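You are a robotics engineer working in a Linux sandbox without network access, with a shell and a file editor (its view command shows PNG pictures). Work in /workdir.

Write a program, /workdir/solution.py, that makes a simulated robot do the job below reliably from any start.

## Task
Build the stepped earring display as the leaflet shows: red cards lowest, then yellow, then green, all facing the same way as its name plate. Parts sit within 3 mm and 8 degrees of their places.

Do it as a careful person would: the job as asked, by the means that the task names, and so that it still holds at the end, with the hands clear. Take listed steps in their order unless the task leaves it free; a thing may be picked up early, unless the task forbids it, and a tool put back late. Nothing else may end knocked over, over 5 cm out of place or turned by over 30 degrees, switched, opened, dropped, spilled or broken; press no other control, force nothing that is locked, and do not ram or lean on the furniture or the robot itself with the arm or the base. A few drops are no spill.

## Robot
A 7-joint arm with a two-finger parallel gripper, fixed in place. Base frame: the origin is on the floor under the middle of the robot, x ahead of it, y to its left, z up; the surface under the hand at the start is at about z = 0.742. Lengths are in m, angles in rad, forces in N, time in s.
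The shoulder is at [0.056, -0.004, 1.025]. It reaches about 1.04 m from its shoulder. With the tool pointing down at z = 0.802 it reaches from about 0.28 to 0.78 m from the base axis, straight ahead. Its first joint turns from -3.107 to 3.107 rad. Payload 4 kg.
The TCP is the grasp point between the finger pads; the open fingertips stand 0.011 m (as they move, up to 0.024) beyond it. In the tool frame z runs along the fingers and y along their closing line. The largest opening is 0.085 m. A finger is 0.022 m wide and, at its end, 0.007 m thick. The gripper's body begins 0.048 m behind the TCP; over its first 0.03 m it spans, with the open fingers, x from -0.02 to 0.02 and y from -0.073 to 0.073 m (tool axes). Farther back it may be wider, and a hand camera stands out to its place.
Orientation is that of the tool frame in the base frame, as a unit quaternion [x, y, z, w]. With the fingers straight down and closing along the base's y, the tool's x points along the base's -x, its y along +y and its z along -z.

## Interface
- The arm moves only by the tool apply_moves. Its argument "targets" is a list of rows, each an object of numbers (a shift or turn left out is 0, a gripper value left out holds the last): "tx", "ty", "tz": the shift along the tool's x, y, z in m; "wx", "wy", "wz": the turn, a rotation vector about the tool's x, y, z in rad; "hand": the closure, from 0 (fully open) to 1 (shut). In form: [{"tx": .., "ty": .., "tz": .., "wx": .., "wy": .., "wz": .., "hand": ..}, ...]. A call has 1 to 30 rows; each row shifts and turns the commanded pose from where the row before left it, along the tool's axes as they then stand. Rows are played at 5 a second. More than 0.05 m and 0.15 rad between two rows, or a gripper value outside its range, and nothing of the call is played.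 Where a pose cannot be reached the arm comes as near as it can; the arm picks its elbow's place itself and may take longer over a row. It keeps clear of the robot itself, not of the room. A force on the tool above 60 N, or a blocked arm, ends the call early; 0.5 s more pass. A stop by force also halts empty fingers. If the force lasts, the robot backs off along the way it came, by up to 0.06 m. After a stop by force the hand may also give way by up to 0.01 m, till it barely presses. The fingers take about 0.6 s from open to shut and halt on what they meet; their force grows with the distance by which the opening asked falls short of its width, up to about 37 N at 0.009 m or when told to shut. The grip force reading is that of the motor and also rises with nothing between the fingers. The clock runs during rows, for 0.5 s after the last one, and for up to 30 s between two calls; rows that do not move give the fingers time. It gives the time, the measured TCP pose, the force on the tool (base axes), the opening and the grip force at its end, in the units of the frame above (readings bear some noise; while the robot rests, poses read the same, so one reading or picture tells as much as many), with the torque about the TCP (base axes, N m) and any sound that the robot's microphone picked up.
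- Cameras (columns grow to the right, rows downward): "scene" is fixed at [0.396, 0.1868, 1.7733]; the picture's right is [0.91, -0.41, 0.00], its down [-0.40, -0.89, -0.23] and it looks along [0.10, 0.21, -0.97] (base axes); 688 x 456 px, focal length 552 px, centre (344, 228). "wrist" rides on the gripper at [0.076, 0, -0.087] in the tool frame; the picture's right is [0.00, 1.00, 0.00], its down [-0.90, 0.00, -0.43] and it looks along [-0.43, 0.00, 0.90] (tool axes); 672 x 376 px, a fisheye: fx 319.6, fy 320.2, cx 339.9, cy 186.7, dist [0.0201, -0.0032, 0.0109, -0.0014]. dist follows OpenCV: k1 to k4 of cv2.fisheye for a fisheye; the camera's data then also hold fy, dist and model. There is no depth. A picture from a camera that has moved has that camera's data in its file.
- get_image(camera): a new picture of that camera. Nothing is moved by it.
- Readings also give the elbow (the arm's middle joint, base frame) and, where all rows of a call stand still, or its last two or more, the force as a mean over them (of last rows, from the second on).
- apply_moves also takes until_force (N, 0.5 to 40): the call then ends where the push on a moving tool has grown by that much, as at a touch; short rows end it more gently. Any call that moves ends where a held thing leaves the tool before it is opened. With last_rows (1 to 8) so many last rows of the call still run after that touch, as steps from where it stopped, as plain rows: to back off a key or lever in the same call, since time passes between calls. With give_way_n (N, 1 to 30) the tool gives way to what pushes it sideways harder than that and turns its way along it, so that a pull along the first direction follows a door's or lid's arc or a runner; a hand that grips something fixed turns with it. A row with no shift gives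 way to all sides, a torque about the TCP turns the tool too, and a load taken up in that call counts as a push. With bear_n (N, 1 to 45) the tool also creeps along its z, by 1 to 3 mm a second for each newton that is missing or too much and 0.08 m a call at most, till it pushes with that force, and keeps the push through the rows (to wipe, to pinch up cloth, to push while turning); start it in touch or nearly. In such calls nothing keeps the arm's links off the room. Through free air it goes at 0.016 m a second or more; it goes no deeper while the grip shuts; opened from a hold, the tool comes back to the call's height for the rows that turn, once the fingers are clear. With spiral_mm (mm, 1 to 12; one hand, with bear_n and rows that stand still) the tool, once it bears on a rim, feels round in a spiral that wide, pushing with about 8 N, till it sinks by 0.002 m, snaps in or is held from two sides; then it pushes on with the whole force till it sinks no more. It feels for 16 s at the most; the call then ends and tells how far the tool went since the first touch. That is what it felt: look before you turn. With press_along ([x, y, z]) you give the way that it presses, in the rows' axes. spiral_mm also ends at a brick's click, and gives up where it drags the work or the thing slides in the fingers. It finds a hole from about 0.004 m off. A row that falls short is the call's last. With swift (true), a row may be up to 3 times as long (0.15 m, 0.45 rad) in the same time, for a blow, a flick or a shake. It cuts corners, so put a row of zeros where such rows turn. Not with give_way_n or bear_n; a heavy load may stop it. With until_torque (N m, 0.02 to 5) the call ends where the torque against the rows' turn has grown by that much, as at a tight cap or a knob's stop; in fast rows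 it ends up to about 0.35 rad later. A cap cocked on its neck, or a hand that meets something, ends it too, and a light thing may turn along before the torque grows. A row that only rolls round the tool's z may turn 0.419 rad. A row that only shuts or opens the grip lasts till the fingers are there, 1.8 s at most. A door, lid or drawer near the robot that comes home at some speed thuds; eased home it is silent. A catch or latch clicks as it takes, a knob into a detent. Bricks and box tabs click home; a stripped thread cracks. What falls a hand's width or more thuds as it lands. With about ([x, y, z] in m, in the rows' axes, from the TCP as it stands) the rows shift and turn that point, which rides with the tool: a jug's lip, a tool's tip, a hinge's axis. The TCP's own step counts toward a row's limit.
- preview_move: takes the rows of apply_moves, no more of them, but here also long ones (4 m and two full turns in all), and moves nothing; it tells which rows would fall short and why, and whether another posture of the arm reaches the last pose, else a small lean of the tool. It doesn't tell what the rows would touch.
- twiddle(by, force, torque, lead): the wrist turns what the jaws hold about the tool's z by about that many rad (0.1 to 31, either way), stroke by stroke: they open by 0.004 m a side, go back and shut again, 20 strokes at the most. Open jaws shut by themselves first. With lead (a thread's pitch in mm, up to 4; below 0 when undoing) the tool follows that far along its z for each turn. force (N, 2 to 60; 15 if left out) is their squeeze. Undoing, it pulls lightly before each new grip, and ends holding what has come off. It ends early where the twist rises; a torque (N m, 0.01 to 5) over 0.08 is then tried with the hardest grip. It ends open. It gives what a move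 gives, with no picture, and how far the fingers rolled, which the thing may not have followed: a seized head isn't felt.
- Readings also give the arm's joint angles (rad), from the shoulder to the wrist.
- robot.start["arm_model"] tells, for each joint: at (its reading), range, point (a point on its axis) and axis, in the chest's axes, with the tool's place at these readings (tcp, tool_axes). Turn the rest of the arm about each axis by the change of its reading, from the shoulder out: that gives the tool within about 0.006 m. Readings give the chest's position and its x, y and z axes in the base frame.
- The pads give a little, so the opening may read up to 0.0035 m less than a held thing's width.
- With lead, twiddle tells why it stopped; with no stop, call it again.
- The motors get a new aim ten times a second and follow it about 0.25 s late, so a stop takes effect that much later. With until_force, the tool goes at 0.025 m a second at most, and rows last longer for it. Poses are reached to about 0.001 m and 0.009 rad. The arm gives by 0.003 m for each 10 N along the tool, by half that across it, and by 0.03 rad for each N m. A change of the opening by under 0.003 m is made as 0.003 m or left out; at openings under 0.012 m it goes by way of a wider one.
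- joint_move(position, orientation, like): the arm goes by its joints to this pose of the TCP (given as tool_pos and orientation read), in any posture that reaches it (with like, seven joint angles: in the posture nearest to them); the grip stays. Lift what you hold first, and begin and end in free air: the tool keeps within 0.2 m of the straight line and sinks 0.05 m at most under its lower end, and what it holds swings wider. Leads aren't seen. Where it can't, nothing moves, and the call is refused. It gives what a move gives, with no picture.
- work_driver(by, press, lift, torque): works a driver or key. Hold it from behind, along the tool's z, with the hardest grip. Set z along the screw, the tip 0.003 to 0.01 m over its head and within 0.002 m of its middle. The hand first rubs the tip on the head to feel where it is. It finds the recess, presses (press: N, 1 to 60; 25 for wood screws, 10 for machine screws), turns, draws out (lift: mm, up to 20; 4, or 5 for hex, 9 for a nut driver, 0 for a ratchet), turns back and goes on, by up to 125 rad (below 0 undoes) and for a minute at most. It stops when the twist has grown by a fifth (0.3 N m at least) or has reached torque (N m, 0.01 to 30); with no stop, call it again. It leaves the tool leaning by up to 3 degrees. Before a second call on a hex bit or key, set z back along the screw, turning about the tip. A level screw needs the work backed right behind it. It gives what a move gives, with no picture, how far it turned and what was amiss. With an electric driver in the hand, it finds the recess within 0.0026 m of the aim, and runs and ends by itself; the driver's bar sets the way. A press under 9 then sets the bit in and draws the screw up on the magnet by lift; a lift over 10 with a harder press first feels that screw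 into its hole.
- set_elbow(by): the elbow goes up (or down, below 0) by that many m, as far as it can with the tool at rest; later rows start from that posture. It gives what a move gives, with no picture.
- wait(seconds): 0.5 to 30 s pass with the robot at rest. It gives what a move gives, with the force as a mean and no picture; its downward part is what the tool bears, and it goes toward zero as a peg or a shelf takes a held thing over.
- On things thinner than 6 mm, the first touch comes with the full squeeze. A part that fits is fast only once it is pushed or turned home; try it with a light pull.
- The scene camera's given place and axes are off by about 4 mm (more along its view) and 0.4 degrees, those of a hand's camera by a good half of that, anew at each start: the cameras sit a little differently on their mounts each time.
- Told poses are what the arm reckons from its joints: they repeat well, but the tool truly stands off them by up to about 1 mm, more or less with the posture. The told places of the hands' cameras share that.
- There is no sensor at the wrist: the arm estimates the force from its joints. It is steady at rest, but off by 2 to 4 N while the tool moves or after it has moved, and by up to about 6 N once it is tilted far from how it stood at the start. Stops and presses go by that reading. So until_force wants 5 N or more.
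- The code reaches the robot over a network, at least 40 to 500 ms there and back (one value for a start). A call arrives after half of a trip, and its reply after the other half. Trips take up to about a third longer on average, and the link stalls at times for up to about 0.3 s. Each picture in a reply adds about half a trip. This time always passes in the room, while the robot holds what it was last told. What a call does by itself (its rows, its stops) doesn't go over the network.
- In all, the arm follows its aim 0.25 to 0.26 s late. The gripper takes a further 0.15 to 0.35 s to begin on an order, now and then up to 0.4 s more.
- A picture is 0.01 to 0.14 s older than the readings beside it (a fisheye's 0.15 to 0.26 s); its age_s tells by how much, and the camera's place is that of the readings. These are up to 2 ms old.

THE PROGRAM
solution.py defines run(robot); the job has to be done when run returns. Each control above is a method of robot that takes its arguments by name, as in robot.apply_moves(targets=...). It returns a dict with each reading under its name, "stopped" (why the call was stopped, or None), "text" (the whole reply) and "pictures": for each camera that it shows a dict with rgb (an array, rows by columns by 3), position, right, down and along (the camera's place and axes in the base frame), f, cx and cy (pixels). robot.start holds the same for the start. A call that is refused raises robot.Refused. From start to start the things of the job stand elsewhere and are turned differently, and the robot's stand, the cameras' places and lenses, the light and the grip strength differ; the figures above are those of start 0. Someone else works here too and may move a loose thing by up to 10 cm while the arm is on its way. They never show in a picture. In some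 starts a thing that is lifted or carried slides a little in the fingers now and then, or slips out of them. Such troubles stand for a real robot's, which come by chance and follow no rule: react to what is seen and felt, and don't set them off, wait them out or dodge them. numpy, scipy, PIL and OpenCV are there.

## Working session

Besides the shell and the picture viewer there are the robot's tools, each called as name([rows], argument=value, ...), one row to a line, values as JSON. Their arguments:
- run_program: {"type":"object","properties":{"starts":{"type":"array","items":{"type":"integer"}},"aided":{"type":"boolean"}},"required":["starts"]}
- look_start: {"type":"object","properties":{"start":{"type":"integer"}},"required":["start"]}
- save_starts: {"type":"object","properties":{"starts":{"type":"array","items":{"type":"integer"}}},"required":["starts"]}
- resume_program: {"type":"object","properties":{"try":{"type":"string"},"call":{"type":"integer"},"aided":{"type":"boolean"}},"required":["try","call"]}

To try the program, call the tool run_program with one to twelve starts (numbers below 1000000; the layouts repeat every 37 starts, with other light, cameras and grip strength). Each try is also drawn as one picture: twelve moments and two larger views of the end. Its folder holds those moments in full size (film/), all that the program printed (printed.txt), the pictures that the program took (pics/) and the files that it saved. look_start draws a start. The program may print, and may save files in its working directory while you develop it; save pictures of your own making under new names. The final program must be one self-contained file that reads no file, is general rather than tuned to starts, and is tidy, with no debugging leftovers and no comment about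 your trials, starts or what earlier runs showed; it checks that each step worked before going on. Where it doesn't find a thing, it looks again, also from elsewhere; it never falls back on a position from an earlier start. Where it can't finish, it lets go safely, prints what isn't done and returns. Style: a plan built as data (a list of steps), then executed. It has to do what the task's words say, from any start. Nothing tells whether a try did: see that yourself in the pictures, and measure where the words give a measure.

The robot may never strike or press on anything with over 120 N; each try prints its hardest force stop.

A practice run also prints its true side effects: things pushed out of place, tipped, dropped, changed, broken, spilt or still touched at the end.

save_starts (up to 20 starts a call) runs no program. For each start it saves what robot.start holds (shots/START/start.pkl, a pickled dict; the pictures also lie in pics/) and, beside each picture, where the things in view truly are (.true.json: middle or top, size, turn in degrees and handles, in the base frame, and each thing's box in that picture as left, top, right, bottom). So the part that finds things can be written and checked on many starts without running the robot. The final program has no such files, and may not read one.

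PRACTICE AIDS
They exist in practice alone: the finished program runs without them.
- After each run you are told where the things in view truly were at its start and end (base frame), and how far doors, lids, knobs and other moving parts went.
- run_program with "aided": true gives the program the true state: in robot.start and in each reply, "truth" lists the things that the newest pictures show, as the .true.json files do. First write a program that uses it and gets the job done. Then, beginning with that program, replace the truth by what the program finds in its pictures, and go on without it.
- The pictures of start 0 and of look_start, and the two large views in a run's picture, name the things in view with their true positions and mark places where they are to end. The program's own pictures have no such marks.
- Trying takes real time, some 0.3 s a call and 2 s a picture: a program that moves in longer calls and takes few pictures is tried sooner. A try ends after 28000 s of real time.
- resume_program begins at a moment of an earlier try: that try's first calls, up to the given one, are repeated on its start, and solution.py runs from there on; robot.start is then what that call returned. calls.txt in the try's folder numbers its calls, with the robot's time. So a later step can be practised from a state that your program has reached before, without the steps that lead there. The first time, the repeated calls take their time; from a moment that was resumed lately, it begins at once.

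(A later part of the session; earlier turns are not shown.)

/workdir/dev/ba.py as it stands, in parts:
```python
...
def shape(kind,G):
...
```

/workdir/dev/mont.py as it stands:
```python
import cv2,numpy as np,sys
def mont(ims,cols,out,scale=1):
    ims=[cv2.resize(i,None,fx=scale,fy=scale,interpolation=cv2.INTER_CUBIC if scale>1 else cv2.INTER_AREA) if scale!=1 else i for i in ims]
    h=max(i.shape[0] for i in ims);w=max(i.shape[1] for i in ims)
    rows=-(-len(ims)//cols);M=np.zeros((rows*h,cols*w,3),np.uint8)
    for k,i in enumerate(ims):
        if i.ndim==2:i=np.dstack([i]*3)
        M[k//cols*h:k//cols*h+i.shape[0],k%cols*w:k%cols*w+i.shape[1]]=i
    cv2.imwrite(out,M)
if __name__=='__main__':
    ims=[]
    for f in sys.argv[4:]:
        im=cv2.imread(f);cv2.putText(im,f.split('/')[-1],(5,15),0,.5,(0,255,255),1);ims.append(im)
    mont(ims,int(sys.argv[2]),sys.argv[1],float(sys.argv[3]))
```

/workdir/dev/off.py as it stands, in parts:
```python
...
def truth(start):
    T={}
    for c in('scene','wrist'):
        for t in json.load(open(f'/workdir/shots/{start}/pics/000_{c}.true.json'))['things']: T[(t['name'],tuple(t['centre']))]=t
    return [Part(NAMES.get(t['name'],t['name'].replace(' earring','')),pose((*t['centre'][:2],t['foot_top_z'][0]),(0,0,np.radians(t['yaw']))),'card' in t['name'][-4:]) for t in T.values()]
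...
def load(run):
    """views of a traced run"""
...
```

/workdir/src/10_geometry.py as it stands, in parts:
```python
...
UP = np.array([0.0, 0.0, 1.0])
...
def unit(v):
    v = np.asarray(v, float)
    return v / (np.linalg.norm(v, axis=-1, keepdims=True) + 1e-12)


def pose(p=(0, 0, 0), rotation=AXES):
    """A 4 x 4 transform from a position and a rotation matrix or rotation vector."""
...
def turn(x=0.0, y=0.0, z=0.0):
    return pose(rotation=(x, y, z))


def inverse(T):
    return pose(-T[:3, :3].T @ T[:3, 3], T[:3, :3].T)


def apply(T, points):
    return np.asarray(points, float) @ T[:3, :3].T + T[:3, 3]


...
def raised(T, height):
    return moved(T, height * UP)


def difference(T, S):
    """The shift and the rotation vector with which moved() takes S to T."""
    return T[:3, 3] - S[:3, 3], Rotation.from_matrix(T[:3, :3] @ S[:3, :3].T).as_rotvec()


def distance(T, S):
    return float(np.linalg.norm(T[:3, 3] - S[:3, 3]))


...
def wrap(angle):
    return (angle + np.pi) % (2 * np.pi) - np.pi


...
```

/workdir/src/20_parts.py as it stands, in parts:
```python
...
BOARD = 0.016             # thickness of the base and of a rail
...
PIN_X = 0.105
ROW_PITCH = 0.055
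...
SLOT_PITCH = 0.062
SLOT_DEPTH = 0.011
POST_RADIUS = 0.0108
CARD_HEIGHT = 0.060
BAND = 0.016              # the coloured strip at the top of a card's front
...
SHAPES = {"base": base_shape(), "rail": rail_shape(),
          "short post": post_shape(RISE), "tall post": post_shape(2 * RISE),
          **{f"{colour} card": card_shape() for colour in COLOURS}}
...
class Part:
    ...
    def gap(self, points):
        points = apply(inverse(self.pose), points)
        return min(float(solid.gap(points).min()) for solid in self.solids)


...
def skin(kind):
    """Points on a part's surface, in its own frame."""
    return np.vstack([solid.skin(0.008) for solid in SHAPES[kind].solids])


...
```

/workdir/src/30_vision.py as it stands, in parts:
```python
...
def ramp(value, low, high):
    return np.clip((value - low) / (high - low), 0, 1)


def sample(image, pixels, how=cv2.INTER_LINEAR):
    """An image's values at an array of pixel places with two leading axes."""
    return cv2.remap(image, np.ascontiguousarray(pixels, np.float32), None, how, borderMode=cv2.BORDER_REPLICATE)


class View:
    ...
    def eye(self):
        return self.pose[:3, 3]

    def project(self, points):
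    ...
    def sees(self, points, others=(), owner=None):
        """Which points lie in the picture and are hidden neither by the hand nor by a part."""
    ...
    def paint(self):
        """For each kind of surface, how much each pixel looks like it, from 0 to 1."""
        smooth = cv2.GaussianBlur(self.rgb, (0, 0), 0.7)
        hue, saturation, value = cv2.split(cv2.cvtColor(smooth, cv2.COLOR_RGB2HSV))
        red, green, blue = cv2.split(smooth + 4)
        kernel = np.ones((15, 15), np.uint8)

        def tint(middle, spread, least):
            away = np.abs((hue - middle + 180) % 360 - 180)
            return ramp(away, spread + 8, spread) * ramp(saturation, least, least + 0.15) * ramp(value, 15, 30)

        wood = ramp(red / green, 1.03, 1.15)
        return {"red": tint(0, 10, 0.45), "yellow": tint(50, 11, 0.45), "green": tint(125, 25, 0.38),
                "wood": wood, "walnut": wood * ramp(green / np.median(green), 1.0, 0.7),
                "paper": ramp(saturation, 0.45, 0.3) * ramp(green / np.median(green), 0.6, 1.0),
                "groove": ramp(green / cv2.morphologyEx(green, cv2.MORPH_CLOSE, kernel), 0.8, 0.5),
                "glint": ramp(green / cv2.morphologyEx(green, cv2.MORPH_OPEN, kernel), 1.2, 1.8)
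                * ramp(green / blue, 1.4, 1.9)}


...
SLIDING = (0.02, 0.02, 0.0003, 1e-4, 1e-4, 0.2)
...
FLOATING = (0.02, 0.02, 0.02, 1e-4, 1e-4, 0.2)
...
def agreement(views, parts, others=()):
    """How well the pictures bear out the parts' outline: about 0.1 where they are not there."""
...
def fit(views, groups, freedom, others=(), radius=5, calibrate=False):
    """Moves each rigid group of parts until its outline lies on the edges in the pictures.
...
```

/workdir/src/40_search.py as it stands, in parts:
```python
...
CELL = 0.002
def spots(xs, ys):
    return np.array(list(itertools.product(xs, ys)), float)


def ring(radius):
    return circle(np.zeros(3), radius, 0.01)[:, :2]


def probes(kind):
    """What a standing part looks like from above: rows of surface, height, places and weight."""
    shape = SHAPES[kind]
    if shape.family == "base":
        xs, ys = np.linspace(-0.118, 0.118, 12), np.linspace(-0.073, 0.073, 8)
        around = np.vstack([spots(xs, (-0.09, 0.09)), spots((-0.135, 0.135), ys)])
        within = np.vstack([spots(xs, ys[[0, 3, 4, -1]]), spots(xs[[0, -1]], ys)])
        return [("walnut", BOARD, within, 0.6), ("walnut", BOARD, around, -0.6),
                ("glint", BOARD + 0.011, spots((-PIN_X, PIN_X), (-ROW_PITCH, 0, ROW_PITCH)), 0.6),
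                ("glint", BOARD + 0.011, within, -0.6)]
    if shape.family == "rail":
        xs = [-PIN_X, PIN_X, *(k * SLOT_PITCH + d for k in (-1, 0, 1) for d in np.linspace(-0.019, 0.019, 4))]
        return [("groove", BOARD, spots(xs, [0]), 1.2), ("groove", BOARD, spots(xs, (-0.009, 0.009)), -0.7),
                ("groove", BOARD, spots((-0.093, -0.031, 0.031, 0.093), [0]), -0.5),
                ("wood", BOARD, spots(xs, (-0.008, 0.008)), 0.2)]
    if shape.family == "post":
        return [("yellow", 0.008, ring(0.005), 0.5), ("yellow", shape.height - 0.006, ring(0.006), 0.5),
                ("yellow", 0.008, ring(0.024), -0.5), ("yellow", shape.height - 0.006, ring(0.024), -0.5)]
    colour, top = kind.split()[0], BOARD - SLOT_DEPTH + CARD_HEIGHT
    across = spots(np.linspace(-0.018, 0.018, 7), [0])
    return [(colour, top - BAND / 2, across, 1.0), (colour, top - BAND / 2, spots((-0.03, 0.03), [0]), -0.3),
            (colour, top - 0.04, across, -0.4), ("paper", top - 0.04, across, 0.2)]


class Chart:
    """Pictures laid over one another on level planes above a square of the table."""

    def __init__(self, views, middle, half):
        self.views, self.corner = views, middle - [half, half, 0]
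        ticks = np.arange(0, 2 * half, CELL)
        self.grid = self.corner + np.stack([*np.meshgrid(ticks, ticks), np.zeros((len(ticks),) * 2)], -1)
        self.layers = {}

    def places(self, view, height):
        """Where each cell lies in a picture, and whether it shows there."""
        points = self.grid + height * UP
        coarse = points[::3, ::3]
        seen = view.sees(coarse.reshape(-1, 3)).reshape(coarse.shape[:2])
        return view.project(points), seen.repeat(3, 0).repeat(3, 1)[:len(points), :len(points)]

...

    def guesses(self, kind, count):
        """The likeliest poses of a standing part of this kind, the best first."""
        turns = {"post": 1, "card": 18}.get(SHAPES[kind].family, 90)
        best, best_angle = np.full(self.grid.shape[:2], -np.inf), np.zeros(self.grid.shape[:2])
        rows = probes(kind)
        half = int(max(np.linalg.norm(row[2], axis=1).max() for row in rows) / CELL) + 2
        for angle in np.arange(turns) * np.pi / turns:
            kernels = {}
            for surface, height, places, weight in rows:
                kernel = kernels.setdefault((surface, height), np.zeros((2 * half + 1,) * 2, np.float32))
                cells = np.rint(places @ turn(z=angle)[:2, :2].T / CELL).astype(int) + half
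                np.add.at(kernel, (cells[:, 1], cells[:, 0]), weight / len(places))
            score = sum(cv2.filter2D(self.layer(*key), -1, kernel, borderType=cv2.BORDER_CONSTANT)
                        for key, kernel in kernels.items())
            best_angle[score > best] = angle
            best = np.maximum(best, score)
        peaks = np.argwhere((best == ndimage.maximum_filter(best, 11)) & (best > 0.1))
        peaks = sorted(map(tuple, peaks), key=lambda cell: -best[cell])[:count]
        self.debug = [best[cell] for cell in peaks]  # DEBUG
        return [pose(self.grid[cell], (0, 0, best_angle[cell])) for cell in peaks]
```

View /workdir/pics/m1.png

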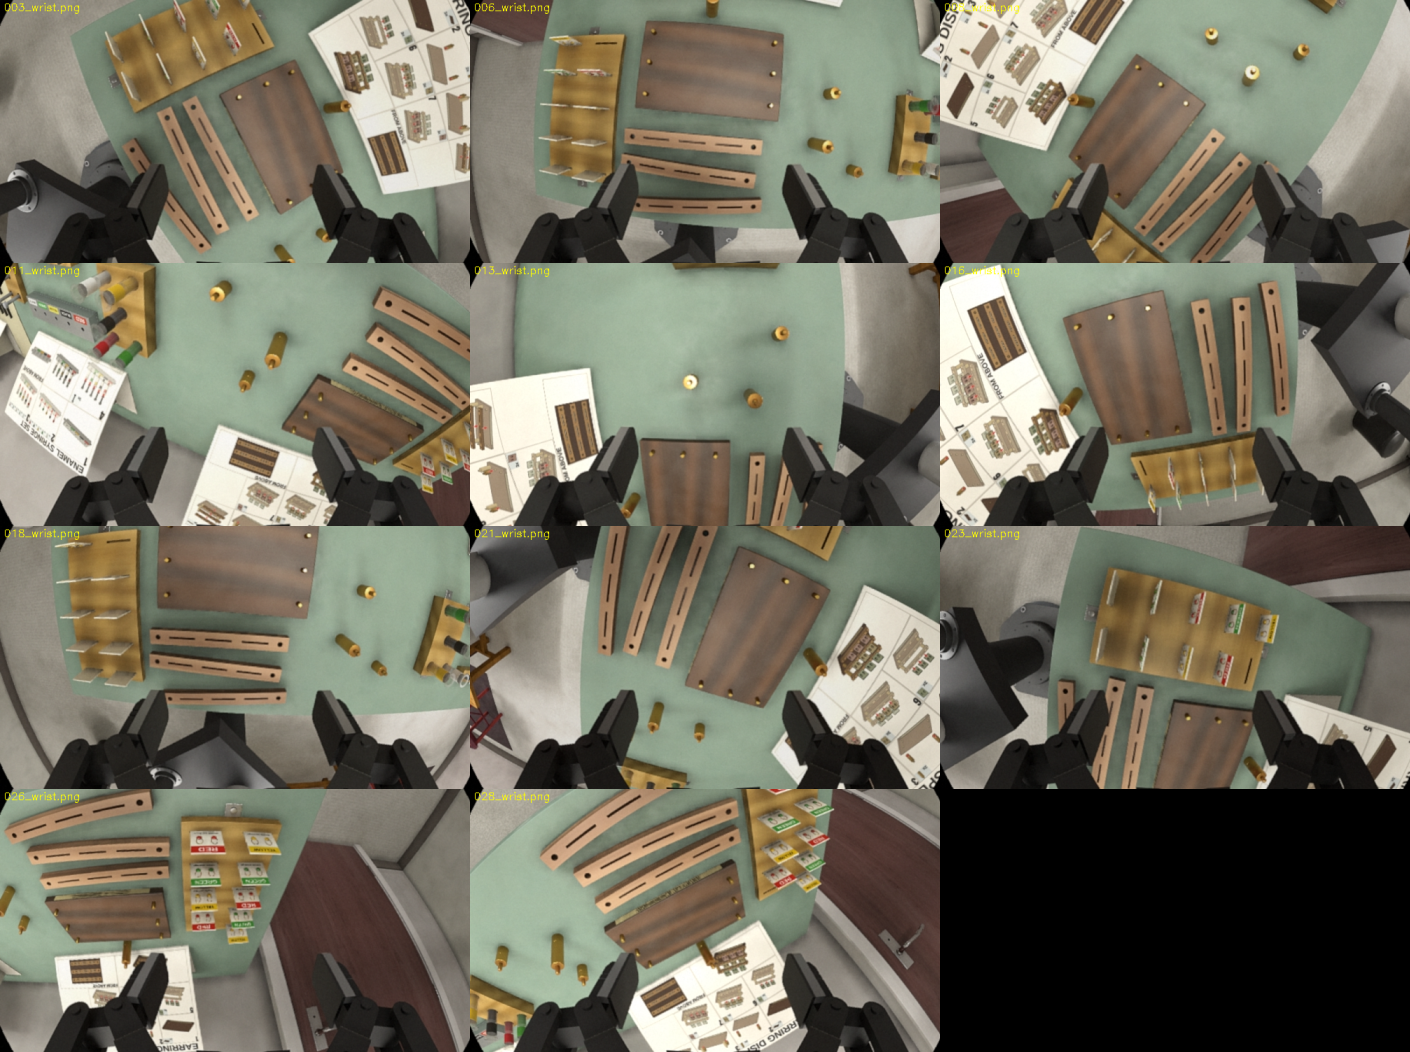

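```bash
cd /workdir && python - <<'EOF'
import re
s=open('src/30_vision.py').read()
s=s.replace('''                "paper": ramp(saturation, 0.45, 0.3) * ramp(green / np.median(green), 0.6, 1.0),
''','''                "ridge": ramp(blue / cv2.morphologyEx(blue, cv2.MORPH_OPEN, kernel[:7, :7]), 1.05, 1.4),
''')
open('src/30_vision.py','w').write(s)
s=open('src/40_search.py').read()
a=s.index('    colour, top = kind.split()');b=s.index('class Chart')
s=s[:a]+'''    top, xs = BOARD - SLOT_DEPTH + CARD_HEIGHT, np.linspace(-0.02, 0.02, 9)
    return [("ridge", top, spots(xs, [0]), 1.3), ("ridge", top, spots(xs, (-0.006, 0.006)), -1.0),
            ("ridge", top, spots((-0.028, 0.028), [0]), -0.3)]


'''+s[b:]
open('src/40_search.py','w').write(s)
EOF
cat > dev/t1.py <<'EOF'
exec(open('/workdir/dev/off.py').read())
for st in (1,4,9,11,12,14,15,20):
    log,get=load(f'007_start{st}');views=[get(i) for i in range(len(log))]
    T=truth(st);tb=[p for p in T if p.kind=='base'][0]
    t0=time.time()
    mid=np.array([*tb.pose[:2,3]*.88,.742])
    ch=Chart(views[:3],mid,.4)
    base=Part('base',ch.guesses('base',1)[0])
    fit(views[:3],[[base]],FLOATING,radius=8)
    a0=agreement(views[:3],[base])
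    fit(views,[[base]],FLOATING,radius=8,calibrate=True)
    m=inverse(views[0].told)@views[0].pose
    print('start',st,'agree %.2f %.2f'%(a0,agreement(views,[base])),(base.pose[:3,3]-tb.pose[:3,3])*1000,np.concatenate(difference(m,np.eye(4)))*1000)
    mid[2]=base.pose[2,3]
    ch=Chart(views,mid,.48)
    for kind,n in (('rail',5),('short post',7),('red card',13)):
        G=ch.guesses(kind,n);out=[]
        for g,sc in zip(G,ch.debug):
            p=Part(kind,raised(g,.005*('card' in kind)),'card' in kind)
            fit(views,[[p]],SLIDING,radius=4)
            near=min(T,key=lambda q:np.linalg.norm(q.pose[:2,3]-p.pose[:2,3]))
            d=np.linalg.norm(near.pose[:2,3]-p.pose[:2,3])
            out.append(f"{sc:.2f}/{agreement(views,[p]):.2f}:{near.kind[:3] if d<.03 else '--'}{d*1000:.0f}")
        print('  ',kind,*out)
    print(time.time()-t0)
EOF
python dev/t1.py
```

```text
start 1 agree 0.35 0.67 [1.76 0.78 0.02] [ 5.27  0.03 -1.4   2.54 -0.07  0.77]
   rail 0.90/0.90:rai2 0.90/0.84:rai2 0.86/0.90:rai2 0.72/0.59:--61 0.66/0.57:--63
   short post 0.76/0.45:tal3 0.74/0.45:tal3 0.74/0.74:sho3 0.67/0.73:sho2 0.65/0.00:--184 0.32/0.01:--108 0.31/0.12:--304
   red card 0.76/0.63:yel2 0.74/0.65:red2 0.74/0.62:--58 0.68/0.64:yel1 0.67/0.65:gre2 0.63/0.73:yel3 0.62/0.65:red3 0.62/0.55:red2 0.57/0.59:gre3 0.54/0.25:--261 0.51/0.10:--277 0.49/0.05:--292 0.47/0.18:--272
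7.856208086013794
start 4 agree 0.61 0.67 [ 0.54  0.33 -1.27] [-0.93 -3.49 -1.36 -3.18  2.07 -2.93]
   rail 0.92/0.90:rai0 0.91/0.91:rai0 0.73/0.92:rai1 0.70/0.56:--62 0.68/0.63:--62
   short post 0.71/0.44:tal1 0.69/0.44:tal0 0.68/0.73:sho1 0.61/0.72:sho1 0.49/-0.02:--224 0.43/0.19:--204 0.42/0.23:--130
   red card 0.85/0.61:--59 0.82/0.62:yel1 0.80/0.66:gre0 0.78/0.60:red1 0.74/0.58:red1 0.72/0.61:yel1 0.72/0.60:gre0 0.69/0.61:red1 0.60/0.71:yel1 0.51/0.22:--336 0.48/0.18:--282 0.44/0.15:--83 0.41/0.18:--255
8.609698295593262
start 9 agree 0.66 0.70 [ 1.27 -0.58 -1.83] [ 1.96 -3.41 -2.01 -9.86 -0.9   3.83]
   rail 0.89/0.91:rai0 0.87/0.90:rai1 0.79/0.91:rai1 0.66/0.61:--62 0.65/0.53:--57
   short post 0.68/0.15:--163 0.64/0.66:sho2 0.62/0.52:tal1 0.61/0.43:tal2 0.57/0.73:sho2 0.42/0.10:--73 0.40/0.03:--38
   red card 0.85/0.62:yel2 0.77/0.62:yel1 0.76/0.61:gre1 0.75/0.65:--60 0.75/0.60:red1 0.73/0.65:gre1 0.69/0.66:red0 0.68/0.63:red1 0.59/0.61:yel1 0.50/-0.03:--238 0.49/0.53:--188 0.47/0.06:--254 0.47/0.29:--181
8.350690126419067
start 11 agree 0.73 0.76 [ 0.38  0.28 -1.12] [ 2.21 -2.88  1.72 -2.82 -2.33  2.43]
   rail 0.98/0.90:rai0 0.92/0.89:rai0 0.88/0.90:rai0 0.71/0.58:--62 0.69/0.57:--62
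   short post 0.87/0.75:sho1 0.77/0.43:tal1 0.75/0.76:sho0 0.73/0.44:tal1 0.28/0.10:--137 0.27/0.08:--107 0.22/0.18:--189
   red card 0.78/0.60:--60 0.77/0.70:yel1 0.74/0.61:red1 0.73/0.65:yel0 0.67/0.62:red1 0.66/0.66:gre0 0.66/0.63:gre0 0.66/0.61:red1 0.56/0.70:yel1 0.54/0.20:--279 0.46/0.01:--228 0.45/0.22:--346 0.42/0.19:--195
8.463401317596436
start 12 agree 0.61 0.72 [-0.15 -0.09 -2.04] [ 3.64 -2.78  1.25  1.67 -8.19 -1.81]
   rail 0.98/0.90:rai0 0.94/0.90:rai0 0.90/0.90:rai1 0.71/0.56:--62 0.69/0.60:--62
   short post 0.72/0.72:sho0 0.64/0.70:sho0 0.56/0.44:tal1 0.54/0.45:tal0 0.52/-0.01:--209 0.39/-0.03:--31 0.29/-0.01:gre27
   red card 0.70/0.66:yel1 0.66/0.58:--60 0.66/0.64:gre1 0.63/0.66:yel1 0.58/-0.01:--281 0.58/0.66:red1 0.57/0.58:red1 0.53/0.57:red1 0.53/0.19:--255 0.51/0.55:gre1 0.51/0.21:--224 0.47/0.17:--233 0.47/0.72:yel1
8.137483358383179
start 14 agree 0.59 0.69 [ 0.3  -0.28 -0.72] [ 1.46 -3.74 -2.08 -3.48 -1.35  0.05]
   rail 0.95/0.90:rai1 0.94/0.91:rai0 0.80/0.91:rai0 0.70/0.60:--62 0.68/0.61:--62
   short post 0.81/0.63:sho1 0.79/0.77:sho0 0.77/0.42:tal0 0.68/0.49:tal1 0.59/0.13:--70 0.57/0.06:--90 0.55/0.05:--81
   red card 0.84/0.63:yel1 0.79/0.54:--60 0.76/0.62:yel1 0.74/0.57:gre1 0.74/0.61:red1 0.67/0.59:red1 0.66/0.57:gre1 0.66/0.55:red0 0.61/0.27:--279 0.60/0.34:--200 0.59/0.61:yel1 0.59/0.73:--314 0.48/0.32:--290
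8.18268084526062
start 15 agree 0.62 0.66 [ 0.68  0.94 -1.41] [ 0.1  -2.55  0.63 -2.69 -4.6  -1.97]
   rail 0.87/0.90:rai1 0.83/0.91:rai1 0.77/0.92:rai1 0.66/0.58:--63 0.65/0.60:--61
   short post 0.75/0.45:tal1 0.71/0.47:tal1 0.63/0.71:sho1 0.56/0.72:sho1 0.48/0.31:--131 0.48/0.01:--71 0.47/-0.12:--231
   red card 0.79/0.65:--60 0.76/0.64:yel1 0.72/0.66:gre1 0.70/0.64:red2 0.68/0.66:red1 0.68/0.68:yel1 0.61/0.59:gre2 0.60/0.65:red0 0.59/0.68:yel2 0.53/0.58:--332 0.51/0.33:--307 0.51/0.18:--312 0.50/0.17:--297
8.180565118789673
start 20 agree 0.61 0.70 [ 0.92 -1.07 -1.47] [-0.56  0.56 -4.92 -5.09 -1.07 -0.93]
   rail 0.85/0.88:rai0 0.80/0.87:rai1 0.72/0.88:rai1 0.65/0.59:--62 0.60/0.56:--63
   short post 0.84/0.74:sho1 0.75/0.48:tal1 0.73/0.45:tal1 0.72/0.68:sho1 0.52/0.16:--238 0.39/0.29:tal25 0.22/0.12:--301
   red card 0.93/0.59:--60 0.90/0.65:yel2 0.84/0.55:gre1 0.78/0.53:red1 0.77/0.59:red2 0.77/0.65:red1 0.77/0.64:gre1 0.75/0.56:yel1 0.72/0.74:yel2 0.60/0.26:--260 0.47/0.08:--251 0.45/0.04:--341 0.45/0.10:--295
8.243921756744385
```

```bash
cd /workdir && python - <<'EOF'
s=open('src/30_vision.py').read()
s=s.replace('''"wood": wood, "walnut"''','''"table": tint(130, 50, 0.02), "wood": wood, "walnut"''')
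open('src/30_vision.py','w').write(s)
s=open('src/40_search.py').read()
a=s.index('def probes');b=s.index('class Chart')
s=s[:a]+'''def probes(family):
    """What a standing part looks like from above: rows of surface, height, places and weight."""
    if family == "base":
        xs, ys = np.linspace(-0.118, 0.118, 12), np.linspace(-0.073, 0.073, 8)
        around = np.vstack([spots(xs, (-0.09, 0.09)), spots((-0.135, 0.135), ys)])
        within = np.vstack([spots(xs, ys[[0, 3, 4, -1]]), spots(xs[[0, -1]], ys)])
        return [("walnut", BOARD, within, 0.6), ("walnut", BOARD, around, -0.6),
                ("glint", BOARD + 0.011, spots((-PIN_X, PIN_X), (-ROW_PITCH, 0, ROW_PITCH)), 0.6),
                ("glint", BOARD + 0.011, within, -0.6)]
    if family == "rail":
        xs = [-PIN_X, PIN_X, *(k * SLOT_PITCH + d for k in (-1, 0, 1) for d in np.linspace(-0.019, 0.019, 4))]
        return [("groove", BOARD, spots(xs, [0]), 1.2), ("groove", BOARD, spots(xs, (-0.009, 0.009)), -0.7),
                ("groove", BOARD, spots((-0.093, -0.031, 0.031, 0.093), [0]), -0.5),
                ("wood", BOARD, spots(xs, (-0.008, 0.008)), 0.2)]
    if family == "post":
        return [("yellow", height, ring(radius), weight)
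                for height in (0.008, 0.024) for radius, weight in ((0.005, 0.5), (0.024, -0.5))]
    top, xs = SLOT_FLOOR + CARD_HEIGHT, np.linspace(-0.02, 0.02, 9)
    return [("ridge", top, spots(xs, [0]), 1.3), ("ridge", top, spots(xs, (-0.006, 0.006)), -1.0),
            ("ridge", top, spots((-0.028, 0.028), [0]), -0.3)]


'''+s[b:]
s=s.replace('''    def guesses(self, kind, count):
        """The likeliest poses of a standing part of this kind, the best first."""
        turns = {"post": 1, "card": 18}.get(SHAPES[kind].family, 90)''','''    def guesses(self, family, count):
        """The likeliest poses of a standing part of this family, the best first."""
        turns = {"post": 1, "card": 24}.get(family, 90)''').replace("rows = probes(kind)","rows = probes(family)")
s=s.rstrip()+'''

    def search(self, family, count, known):
        """The parts of a family, other than the known ones, that the pictures bear out."""
        found = []
        for guess in self.guesses(family, count):
            if family == "card":
                part = Part("red card", raised(guess, SLOT_FLOOR), slotted=True)
                fit(self.views, [[part]], SLIDING, known, radius=4)
                found.append(max((Part(f"{colour} card", part.pose @ turn(z=angle), slotted=True)
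                                  for colour in COLOURS for angle in (0, np.pi)),
                                 key=lambda card: colouring(self.views, card, known)))
            else:
                for kind in (kind for kind in SHAPES if SHAPES[kind].family == family):
                    found.append(Part(kind, guess))
                    fit(self.views, [found[-1:]], SLIDING, known, radius=4)
        kept = []
        for part in sorted(found, key=lambda part: -agreement(self.views, [part], known)):
            if all(other.gap([part.middle]) > 0.005 for other in known + kept) and is_there(self.views, part, known):
                kept.append(part)
        return kept

    def clutter(self, known):
        """A function that tells how far points lie from other things on the table, below 0 over them."""
        bare = np.zeros(self.grid.shape[:2], bool)
        for view in self.views:
            pixels, seen = self.places(view, 0)
            bare |= seen & (sample(view.paint["table"], pixels) > 0.4)
        labels = ndimage.label(ndimage.binary_opening(bare, iterations=2))[0]
        top = np.argwhere(labels == np.bincount(labels.ravel(), minlength=2)[1:].argmax() + 1)[:, ::-1]
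        covered = np.zeros(bare.shape, np.uint8)
        if len(top):
            cv2.fillConvexPoly(covered, cv2.convexHull(top.astype(np.int32)), 1)
        for part in known:
            cells = (apply(part.pose, skin(part.kind)) - self.corner)[:, :2] / CELL
            cv2.fillConvexPoly(covered, cv2.convexHull(cells.astype(np.int32)), 0)
        covered = ndimage.binary_opening(covered & ~bare, iterations=7)
        room = CELL * (ndimage.distance_transform_edt(~covered) - ndimage.distance_transform_edt(covered))
        return lambda points: sample(room.astype(np.float32), (points - self.corner)[None, :, :2] / CELL)[0]


def colouring(views, part, others):
    """How far a part has its own colour in the pictures; None where no picture could show it."""
    family = part.shape.family
    if family == "card":
        surface = part.kind.split()[0]
        points = [(x, -0.001, CARD_HEIGHT - z) for x in np.linspace(-0.019, 0.019, 9) for z in (0.004, 0.008, 0.013)]
    elif family == "post":
        surface, points = "yellow", np.outer(np.linspace(0.1, 0.9, 9) * part.shape.height, UP)
    else:
        surface, points = "wood", [(x, y, BOARD) for x in np.linspace(-0.09, 0.09, 9) for y in (-0.008, 0.008)]
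    points, votes = apply(part.pose, points), [np.zeros(1)]
    for view in views:
        if family != "card" or unit(part.middle - view.eye) @ part.pose[:3, 1] > 0.2:
            seen = view.sees(points, [other for other in others if other is not part])
            votes.append(sample(view.paint[surface], view.project(points)[None])[0, seen])
    return float(np.concatenate(votes).mean())


def is_there(views, part, others):
    """Whether both outline and colour speak for a part."""
    least = {"base": 0.4, "rail": 0.68, "post": 0.48, "card": 0.42}[part.shape.family]
    return agreement(views, [part], others) > least and colouring(views, part, others) > 0.25


def plate_contrast(views, base):
    """How much paler the middle of the base's front is than its ends, beside the name plate."""
    ratios = []
    for view in views:
        if unit(base.middle - 0.08 * base.pose[:3, 1] - view.eye) @ base.pose[:3, 1] > 0.15:
            xs = np.linspace(-0.122, 0.122, 62)
            points = apply(base.pose, [(x, -0.08, BOARD / 2) for x in xs])
            seen, green = view.sees(points), sample(view.rgb, view.project(points)[None])[0, :, 1] + 5
            plate, ends = green[seen & (np.abs(xs) < 0.09)], green[seen & (np.abs(xs) > 0.108)]
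            if len(plate) > 15 and len(ends) > 2:
                ratios.append(np.percentile(plate, 60) / np.median(ends))
    return float(np.median(ratios)) if ratios else 0.0


'''
open('src/40_search.py','w').write(s)
s=open('src/20_parts.py').read()
s=s.replace("SLOT_DEPTH = 0.011\n","SLOT_DEPTH = 0.011\nSLOT_FLOOR = BOARD - SLOT_DEPTH\n")
open('src/20_parts.py','w').write(s)
EOF
cat > dev/t1.py <<'EOF'
exec(open('/workdir/dev/off.py').read())
ims=[]
for st in (1,4,9,11,12,14,15,20):
    log,get=load(f'007_start{st}');views=[get(i) for i in range(len(log))]
    T=truth(st);tb=[p for p in T if p.kind=='base'][0]
    t0=time.time()
    mid=np.array([*tb.pose[:2,3]*.88,.742])
    ch=Chart(views[:3],mid,.4)
    base=Part('base',ch.guesses('base',1)[0])
    fit(views[:3],[[base]],FLOATING,radius=8)
    fit(views,[[base]],FLOATING,radius=8,calibrate=True)
    mid[2]=base.pose[2,3]
    rails=Chart(views,mid,.48).search('rail',5,[base])
    fit(views,[[p] for p in [base]+rails],FLOATING,radius=2,calibrate=True)
    m=inverse(views[0].told)@views[0].pose
    print('start',st,(base.pose[:3,3]-tb.pose[:3,3])*1000,np.array([r.pose[2,3]-tb.pose[2,3] for r in rails])*1000,np.concatenate(difference(m,np.eye(4)))*1000)
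    if base.pose[:3,0]@tb.pose[:3,0]<0: base.pose=base.pose@turn(z=np.pi)
    print(' plate %.2f %.2f'%(plate_contrast(views,base),plate_contrast(views,Part('base',base.pose@turn(z=np.pi)))))
    mid[2]=base.pose[2,3]
    ch=Chart(views,mid,.48);known=[base]+rails
    for fam,n in (('post',8),('card',16)):
        F=ch.search(fam,n,known);out=[]
        for p in F:
            near=min(T,key=lambda q:distance(q.pose,p.pose))
            out.append(f"{p.kind[:3]}{'' if near.kind==p.kind and distance(near.pose,p.pose)<.006 else '?'} {agreement(views,[p],known):.2f}/{colouring(views,p,known):.2f}")
        print('  ',*out);known+=F
    room=ch.clutter(known)
    im=np.median([sample(v.rgb,ch.places(v,0)[0]) for v in views[1:2]],0)[:,:,::-1].astype(np.uint8)
    r=np.array([room(g) for g in ch.grid]);im[np.abs(r)<.003]=(255,0,255);ims.append(im[::-1])
    print(time.time()-t0)
mont(ims,4,'pics/m1.png',.7)
EOF
python dev/t1.py
```

```text
start 1 [1.81 0.73 0.78] [0.56 0.86 0.16] [ 4.78 -0.16 -2.4   1.4   1.14  1.23]
 plate 2.03 0.00
   tal 0.78/0.90 tal 0.78/0.86 sho 0.74/0.69 sho 0.73/0.69
   yel 0.74/0.74 red 0.67/0.56 yel 0.66/0.96 red 0.64/0.54 yel 0.63/0.83 red 0.55/0.43
12.574665784835815
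start 4 [ 0.47  0.3  -0.97] [-0.38 -0.36 -0.19] [-0.75 -1.84 -1.45  0.66  1.84 -3.37]
 plate 2.12 0.00
   tal 0.79/0.79 tal 0.74/0.55 sho 0.73/0.74 sho 0.73/0.61
   yel 0.72/0.76 yel 0.64/0.86 red 0.63/0.46 yel 0.62/0.88 red 0.61/0.47 red 0.59/0.48
12.969885349273682
start 9 [ 0.98 -0.55 -0.85] [-0.36 -0.37 -0.37] [ 2.51 -1.89 -2.49 -6.76 -1.73  2.4 ]
 plate 2.81 0.00
   tal 0.78/0.72 tal 0.77/0.73 sho 0.74/0.63 sho 0.67/0.76
   red 0.68/0.47 red 0.67/0.42 yel 0.66/0.96 gre 0.65/0.27 yel 0.65/0.96 yel 0.61/0.85 red 0.60/0.50
12.535074949264526
start 11 [ 0.27  0.24 -0.74] [-0.08 -0.04 -0.01] [ 2.57 -2.11  1.48 -1.18 -3.24  2.02]
 plate 0.00 0.93
   tal 0.83/0.96 sho 0.76/0.80 tal 0.75/0.98 sho 0.75/0.97
   yel 0.71/0.87 yel 0.70/0.84 yel 0.66/0.89 red 0.61/0.56 red 0.59/0.54 red 0.58/0.41
12.449643611907959
start 12 [-0.28 -0.13 -1.2 ] [-0.4  -0.34 -0.4 ] [ 3.2  -2.48  0.37  1.77 -7.11 -2.1 ]
 plate 2.74 0.00
   tal 0.80/0.79 tal 0.80/0.76 sho 0.72/0.84 sho 0.70/0.81
   yel 0.71/0.74 red 0.69/0.48 yel 0.68/0.93 yel 0.68/0.95 gre 0.66/0.28 red 0.63/0.36 red 0.60/0.34
12.103593349456787
start 14 [ 0.24 -0.25 -0.51] [-0.07 -0.11 -0.04] [ 1.19 -2.51 -2.22 -0.52 -0.76 -0.3 ]
 plate 2.22 0.00
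   tal 0.80/0.82 tal 0.80/0.79 sho 0.77/0.84 sho 0.64/0.97
   yel 0.65/0.98 yel 0.63/0.94 yel 0.62/0.83 red 0.61/0.29 gre 0.58/0.33 red 0.58/0.26 gre? 0.56/0.27
12.334670305252075
start 15 [ 0.67  0.86 -0.81] [ 0.06 -0.01 -0.01] [-0.21 -1.59  0.09 -0.68 -3.97 -2.19]
 plate 2.15 0.00
   tal 0.80/0.59 tal 0.78/0.80 sho 0.72/0.53 sho 0.72/0.64
   yel 0.76/0.70 yel 0.70/0.82 red 0.69/0.40 yel 0.68/0.79 red 0.67/0.39 red 0.67/0.43
12.122016191482544
start 20 [ 0.88 -1.12 -0.71] [0.33 0.32 0.44] [-0.4   1.75 -5.67 -2.88 -1.25 -1.56]
 plate 0.00 0.95
   tal 0.82/0.96 tal 0.77/0.83 sho 0.74/0.98 sho 0.69/0.85
   yel 0.74/0.73 yel 0.66/0.95 red 0.64/0.46 yel 0.60/0.67 gre 0.60/0.25 red 0.59/0.42 red 0.53/0.33
12.686343908309937
```

View /workdir/pics/m1.png

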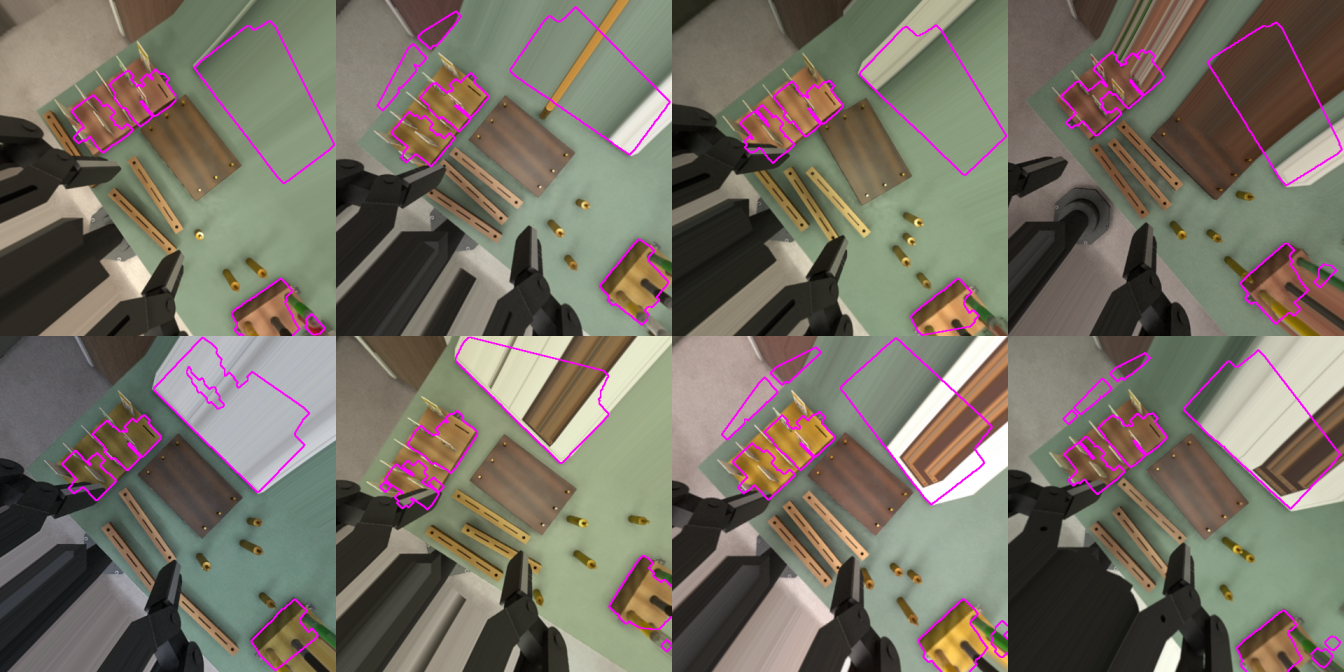

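```bash
cd /workdir && cat > dev/t2.py <<'EOF'
exec(open('/workdir/dev/off.py').read())
for st in (1,4,9,11,12,14,15,20):
    log,get=load(f'007_start{st}');views=[get(i) for i in range(len(log))]
    T=truth(st)
    G=[[p] for p in T if p.kind in('base','rail')]
    fit(views,G,FLOATING,radius=6,calibrate=True)
    C=[p for p in T if 'card' in p.kind];fit(views,[[c] for c in C],FLOATING,radius=3)
    out={}
    for c in C:
        pts=apply(c.pose,[(x, -0.001, CARD_HEIGHT - z) for x in np.linspace(-0.019, 0.019, 9) for z in (0.004, 0.008, 0.013)])
        for v in views:
            f=unit(c.middle-v.eye)@c.pose[:3,1]
            if abs(f)>.3 and v.sees(pts).all():
                m=sample(v.rgb,v.project(pts)[None])[0].mean(0)
                out.setdefault(c.kind[:3] if f>0 else 'back',[]).append(cv2.cvtColor(m[None,None],cv2.COLOR_RGB2HSV)[0,0])
    print(st,'z %.1f'%(1000*(np.mean([c.pose[2,3] for c in C])-G[0][0].pose[2,3])),*[f"{k} h{min(wrap(np.radians(x[0])) for x in v)*57.3:.0f}..{max(wrap(np.radians(x[0])) for x in v)*57.3:.0f} s{min(x[1] for x in v):.2f}..{max(x[1] for x in v):.2f} |" for k,v in sorted(out.items())])
EOF
python dev/t2.py
```

```text
1 z 5.5 back h41..44 s0.26..0.27 | gre h95..98 s0.41..0.46 | red h8..10 s0.57..0.64 | yel h45..46 s0.75..0.80 |
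4 z 6.5 back h41..44 s0.21..0.23 | gre h98..104 s0.35..0.43 | red h7..12 s0.46..0.65 | yel h45..47 s0.69..0.79 |
9 z 5.6 back h44..48 s0.29..0.31 | gre h96..97 s0.52..0.55 | red h9..10 s0.62..0.68 | yel h42..47 s0.78..0.88 |
11 z 6.3 back h35..36 s0.29..0.30 | gre h91..98 s0.43..0.55 | red h-2..2 s0.55..0.66 | yel h39..41 s0.74..0.89 |
12 z 5.9 back h35..45 s0.12..0.13 | gre h115..117 s0.29..0.44 | red h-2..-2 s0.54..0.59 | yel h45..47 s0.73..0.81 |
14 z 5.6 back h49..52 s0.29..0.29 | gre h100..103 s0.44..0.48 | red h14..17 s0.65..0.69 | yel h50..52 s0.75..0.86 |
15 z 7.0 back h34..36 s0.22..0.23 | gre h91..101 s0.32..0.43 | red h1..6 s0.46..0.61 | yel h41..44 s0.69..0.79 |
20 z 7.2 back h47..53 s0.22..0.27 | gre h102..107 s0.38..0.46 | red h11..15 s0.56..0.68 | yel h48..50 s0.65..0.84 |
```

```bash
cd /workdir && python - <<'EOF'
s=open('src/30_vision.py').read()
s=s.replace('''{"red": tint(0, 10, 0.45), "yellow": tint(50, 11, 0.45), "green": tint(125, 25, 0.38),''','''{"red": tint(3, 17, 0.3), "yellow": tint(48, 12, 0.42), "green": tint(113, 33, 0.15),''')
open('src/30_vision.py','w').write(s)
s=open('src/40_search.py').read()
a=s.index('def colouring');b=s.index('def is_there')
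s=s[:a]+'''def colouring(views, part, others):
    """How far a part has its own colour in the pictures, up to 1."""
    def share(surface, *axes):
        points = apply(part.pose, list(itertools.product(*axes)))
        votes = [sample(view.paint[surface], view.project(points)[None])[0, view.sees(points, set(others) - {part})]
                 for view in views]
        return float(np.concatenate([[0], *votes]).mean())

    if part.shape.family == "post":
        return share("yellow", [0], [0], np.linspace(0.1, 0.9, 9) * part.shape.height)
    if part.shape.family != "card":
        return share("wood", np.linspace(-0.09, 0.09, 9), (-0.008, 0.008), [BOARD])
    colour = part.kind.split()[0]
    views = [view for view in views if unit(part.middle - view.eye) @ part.pose[:3, 1] > 0.2]
    return (share(colour, np.linspace(-0.019, 0.019, 9), [0], CARD_HEIGHT - np.array([0.004, 0.008, 0.013]))
            - share(colour, (-0.018, 0, 0.018), [0], (0.022, 0.029, 0.036)))


'''+s[b:]
open('src/40_search.py','w').write(s)
EOF
python dev/t1.py | grep -A1 tal | grep -v -e tal -e '^--'
```

```text
   yel 0.74/0.69 red 0.67/0.88 gre 0.66/0.98 yel 0.66/0.96 red 0.64/0.78 gre? 0.63/0.85 yel 0.63/0.74 gre 0.62/0.96 red 0.55/0.85
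   yel 0.72/0.72 gre 0.67/0.97 yel 0.64/0.76 red 0.63/0.93 yel 0.62/0.96 gre 0.62/0.89 red 0.61/0.81 gre? 0.59/0.96 red 0.59/0.76
   gre? 0.69/0.98 red 0.68/0.91 red 0.67/0.82 yel 0.66/0.92 gre 0.65/0.96 yel 0.65/0.95 gre 0.65/0.92 yel 0.61/0.82 red 0.60/0.97 gre? 0.56/0.30
   yel 0.71/0.80 yel 0.70/0.84 yel 0.66/0.96 gre 0.63/0.94 red 0.61/0.84 gre? 0.61/0.94 gre 0.59/0.91 red 0.59/0.86 red 0.58/0.83
   yel 0.71/0.76 red 0.69/0.78 yel 0.68/0.94 yel 0.68/0.94 gre 0.66/0.87 red 0.63/0.58 gre 0.61/0.73 red 0.60/0.71 gre? 0.57/0.88
   yel 0.65/0.96 yel 0.63/0.96 yel 0.62/0.79 red 0.61/0.95 red 0.61/0.64 gre 0.59/0.86 gre 0.58/0.96 red 0.58/0.89 gre? 0.56/0.98
   yel 0.76/0.68 gre 0.71/0.97 yel 0.70/0.96 red 0.69/0.78 yel 0.68/0.80 red 0.67/0.89 red 0.67/0.78 gre 0.66/0.91 gre? 0.63/0.96
   yel 0.74/0.64 yel 0.66/0.91 red 0.64/0.98 gre 0.63/0.89 gre? 0.62/0.98 yel 0.60/0.86 gre 0.60/0.98 red 0.59/0.77 red 0.53/0.90
```

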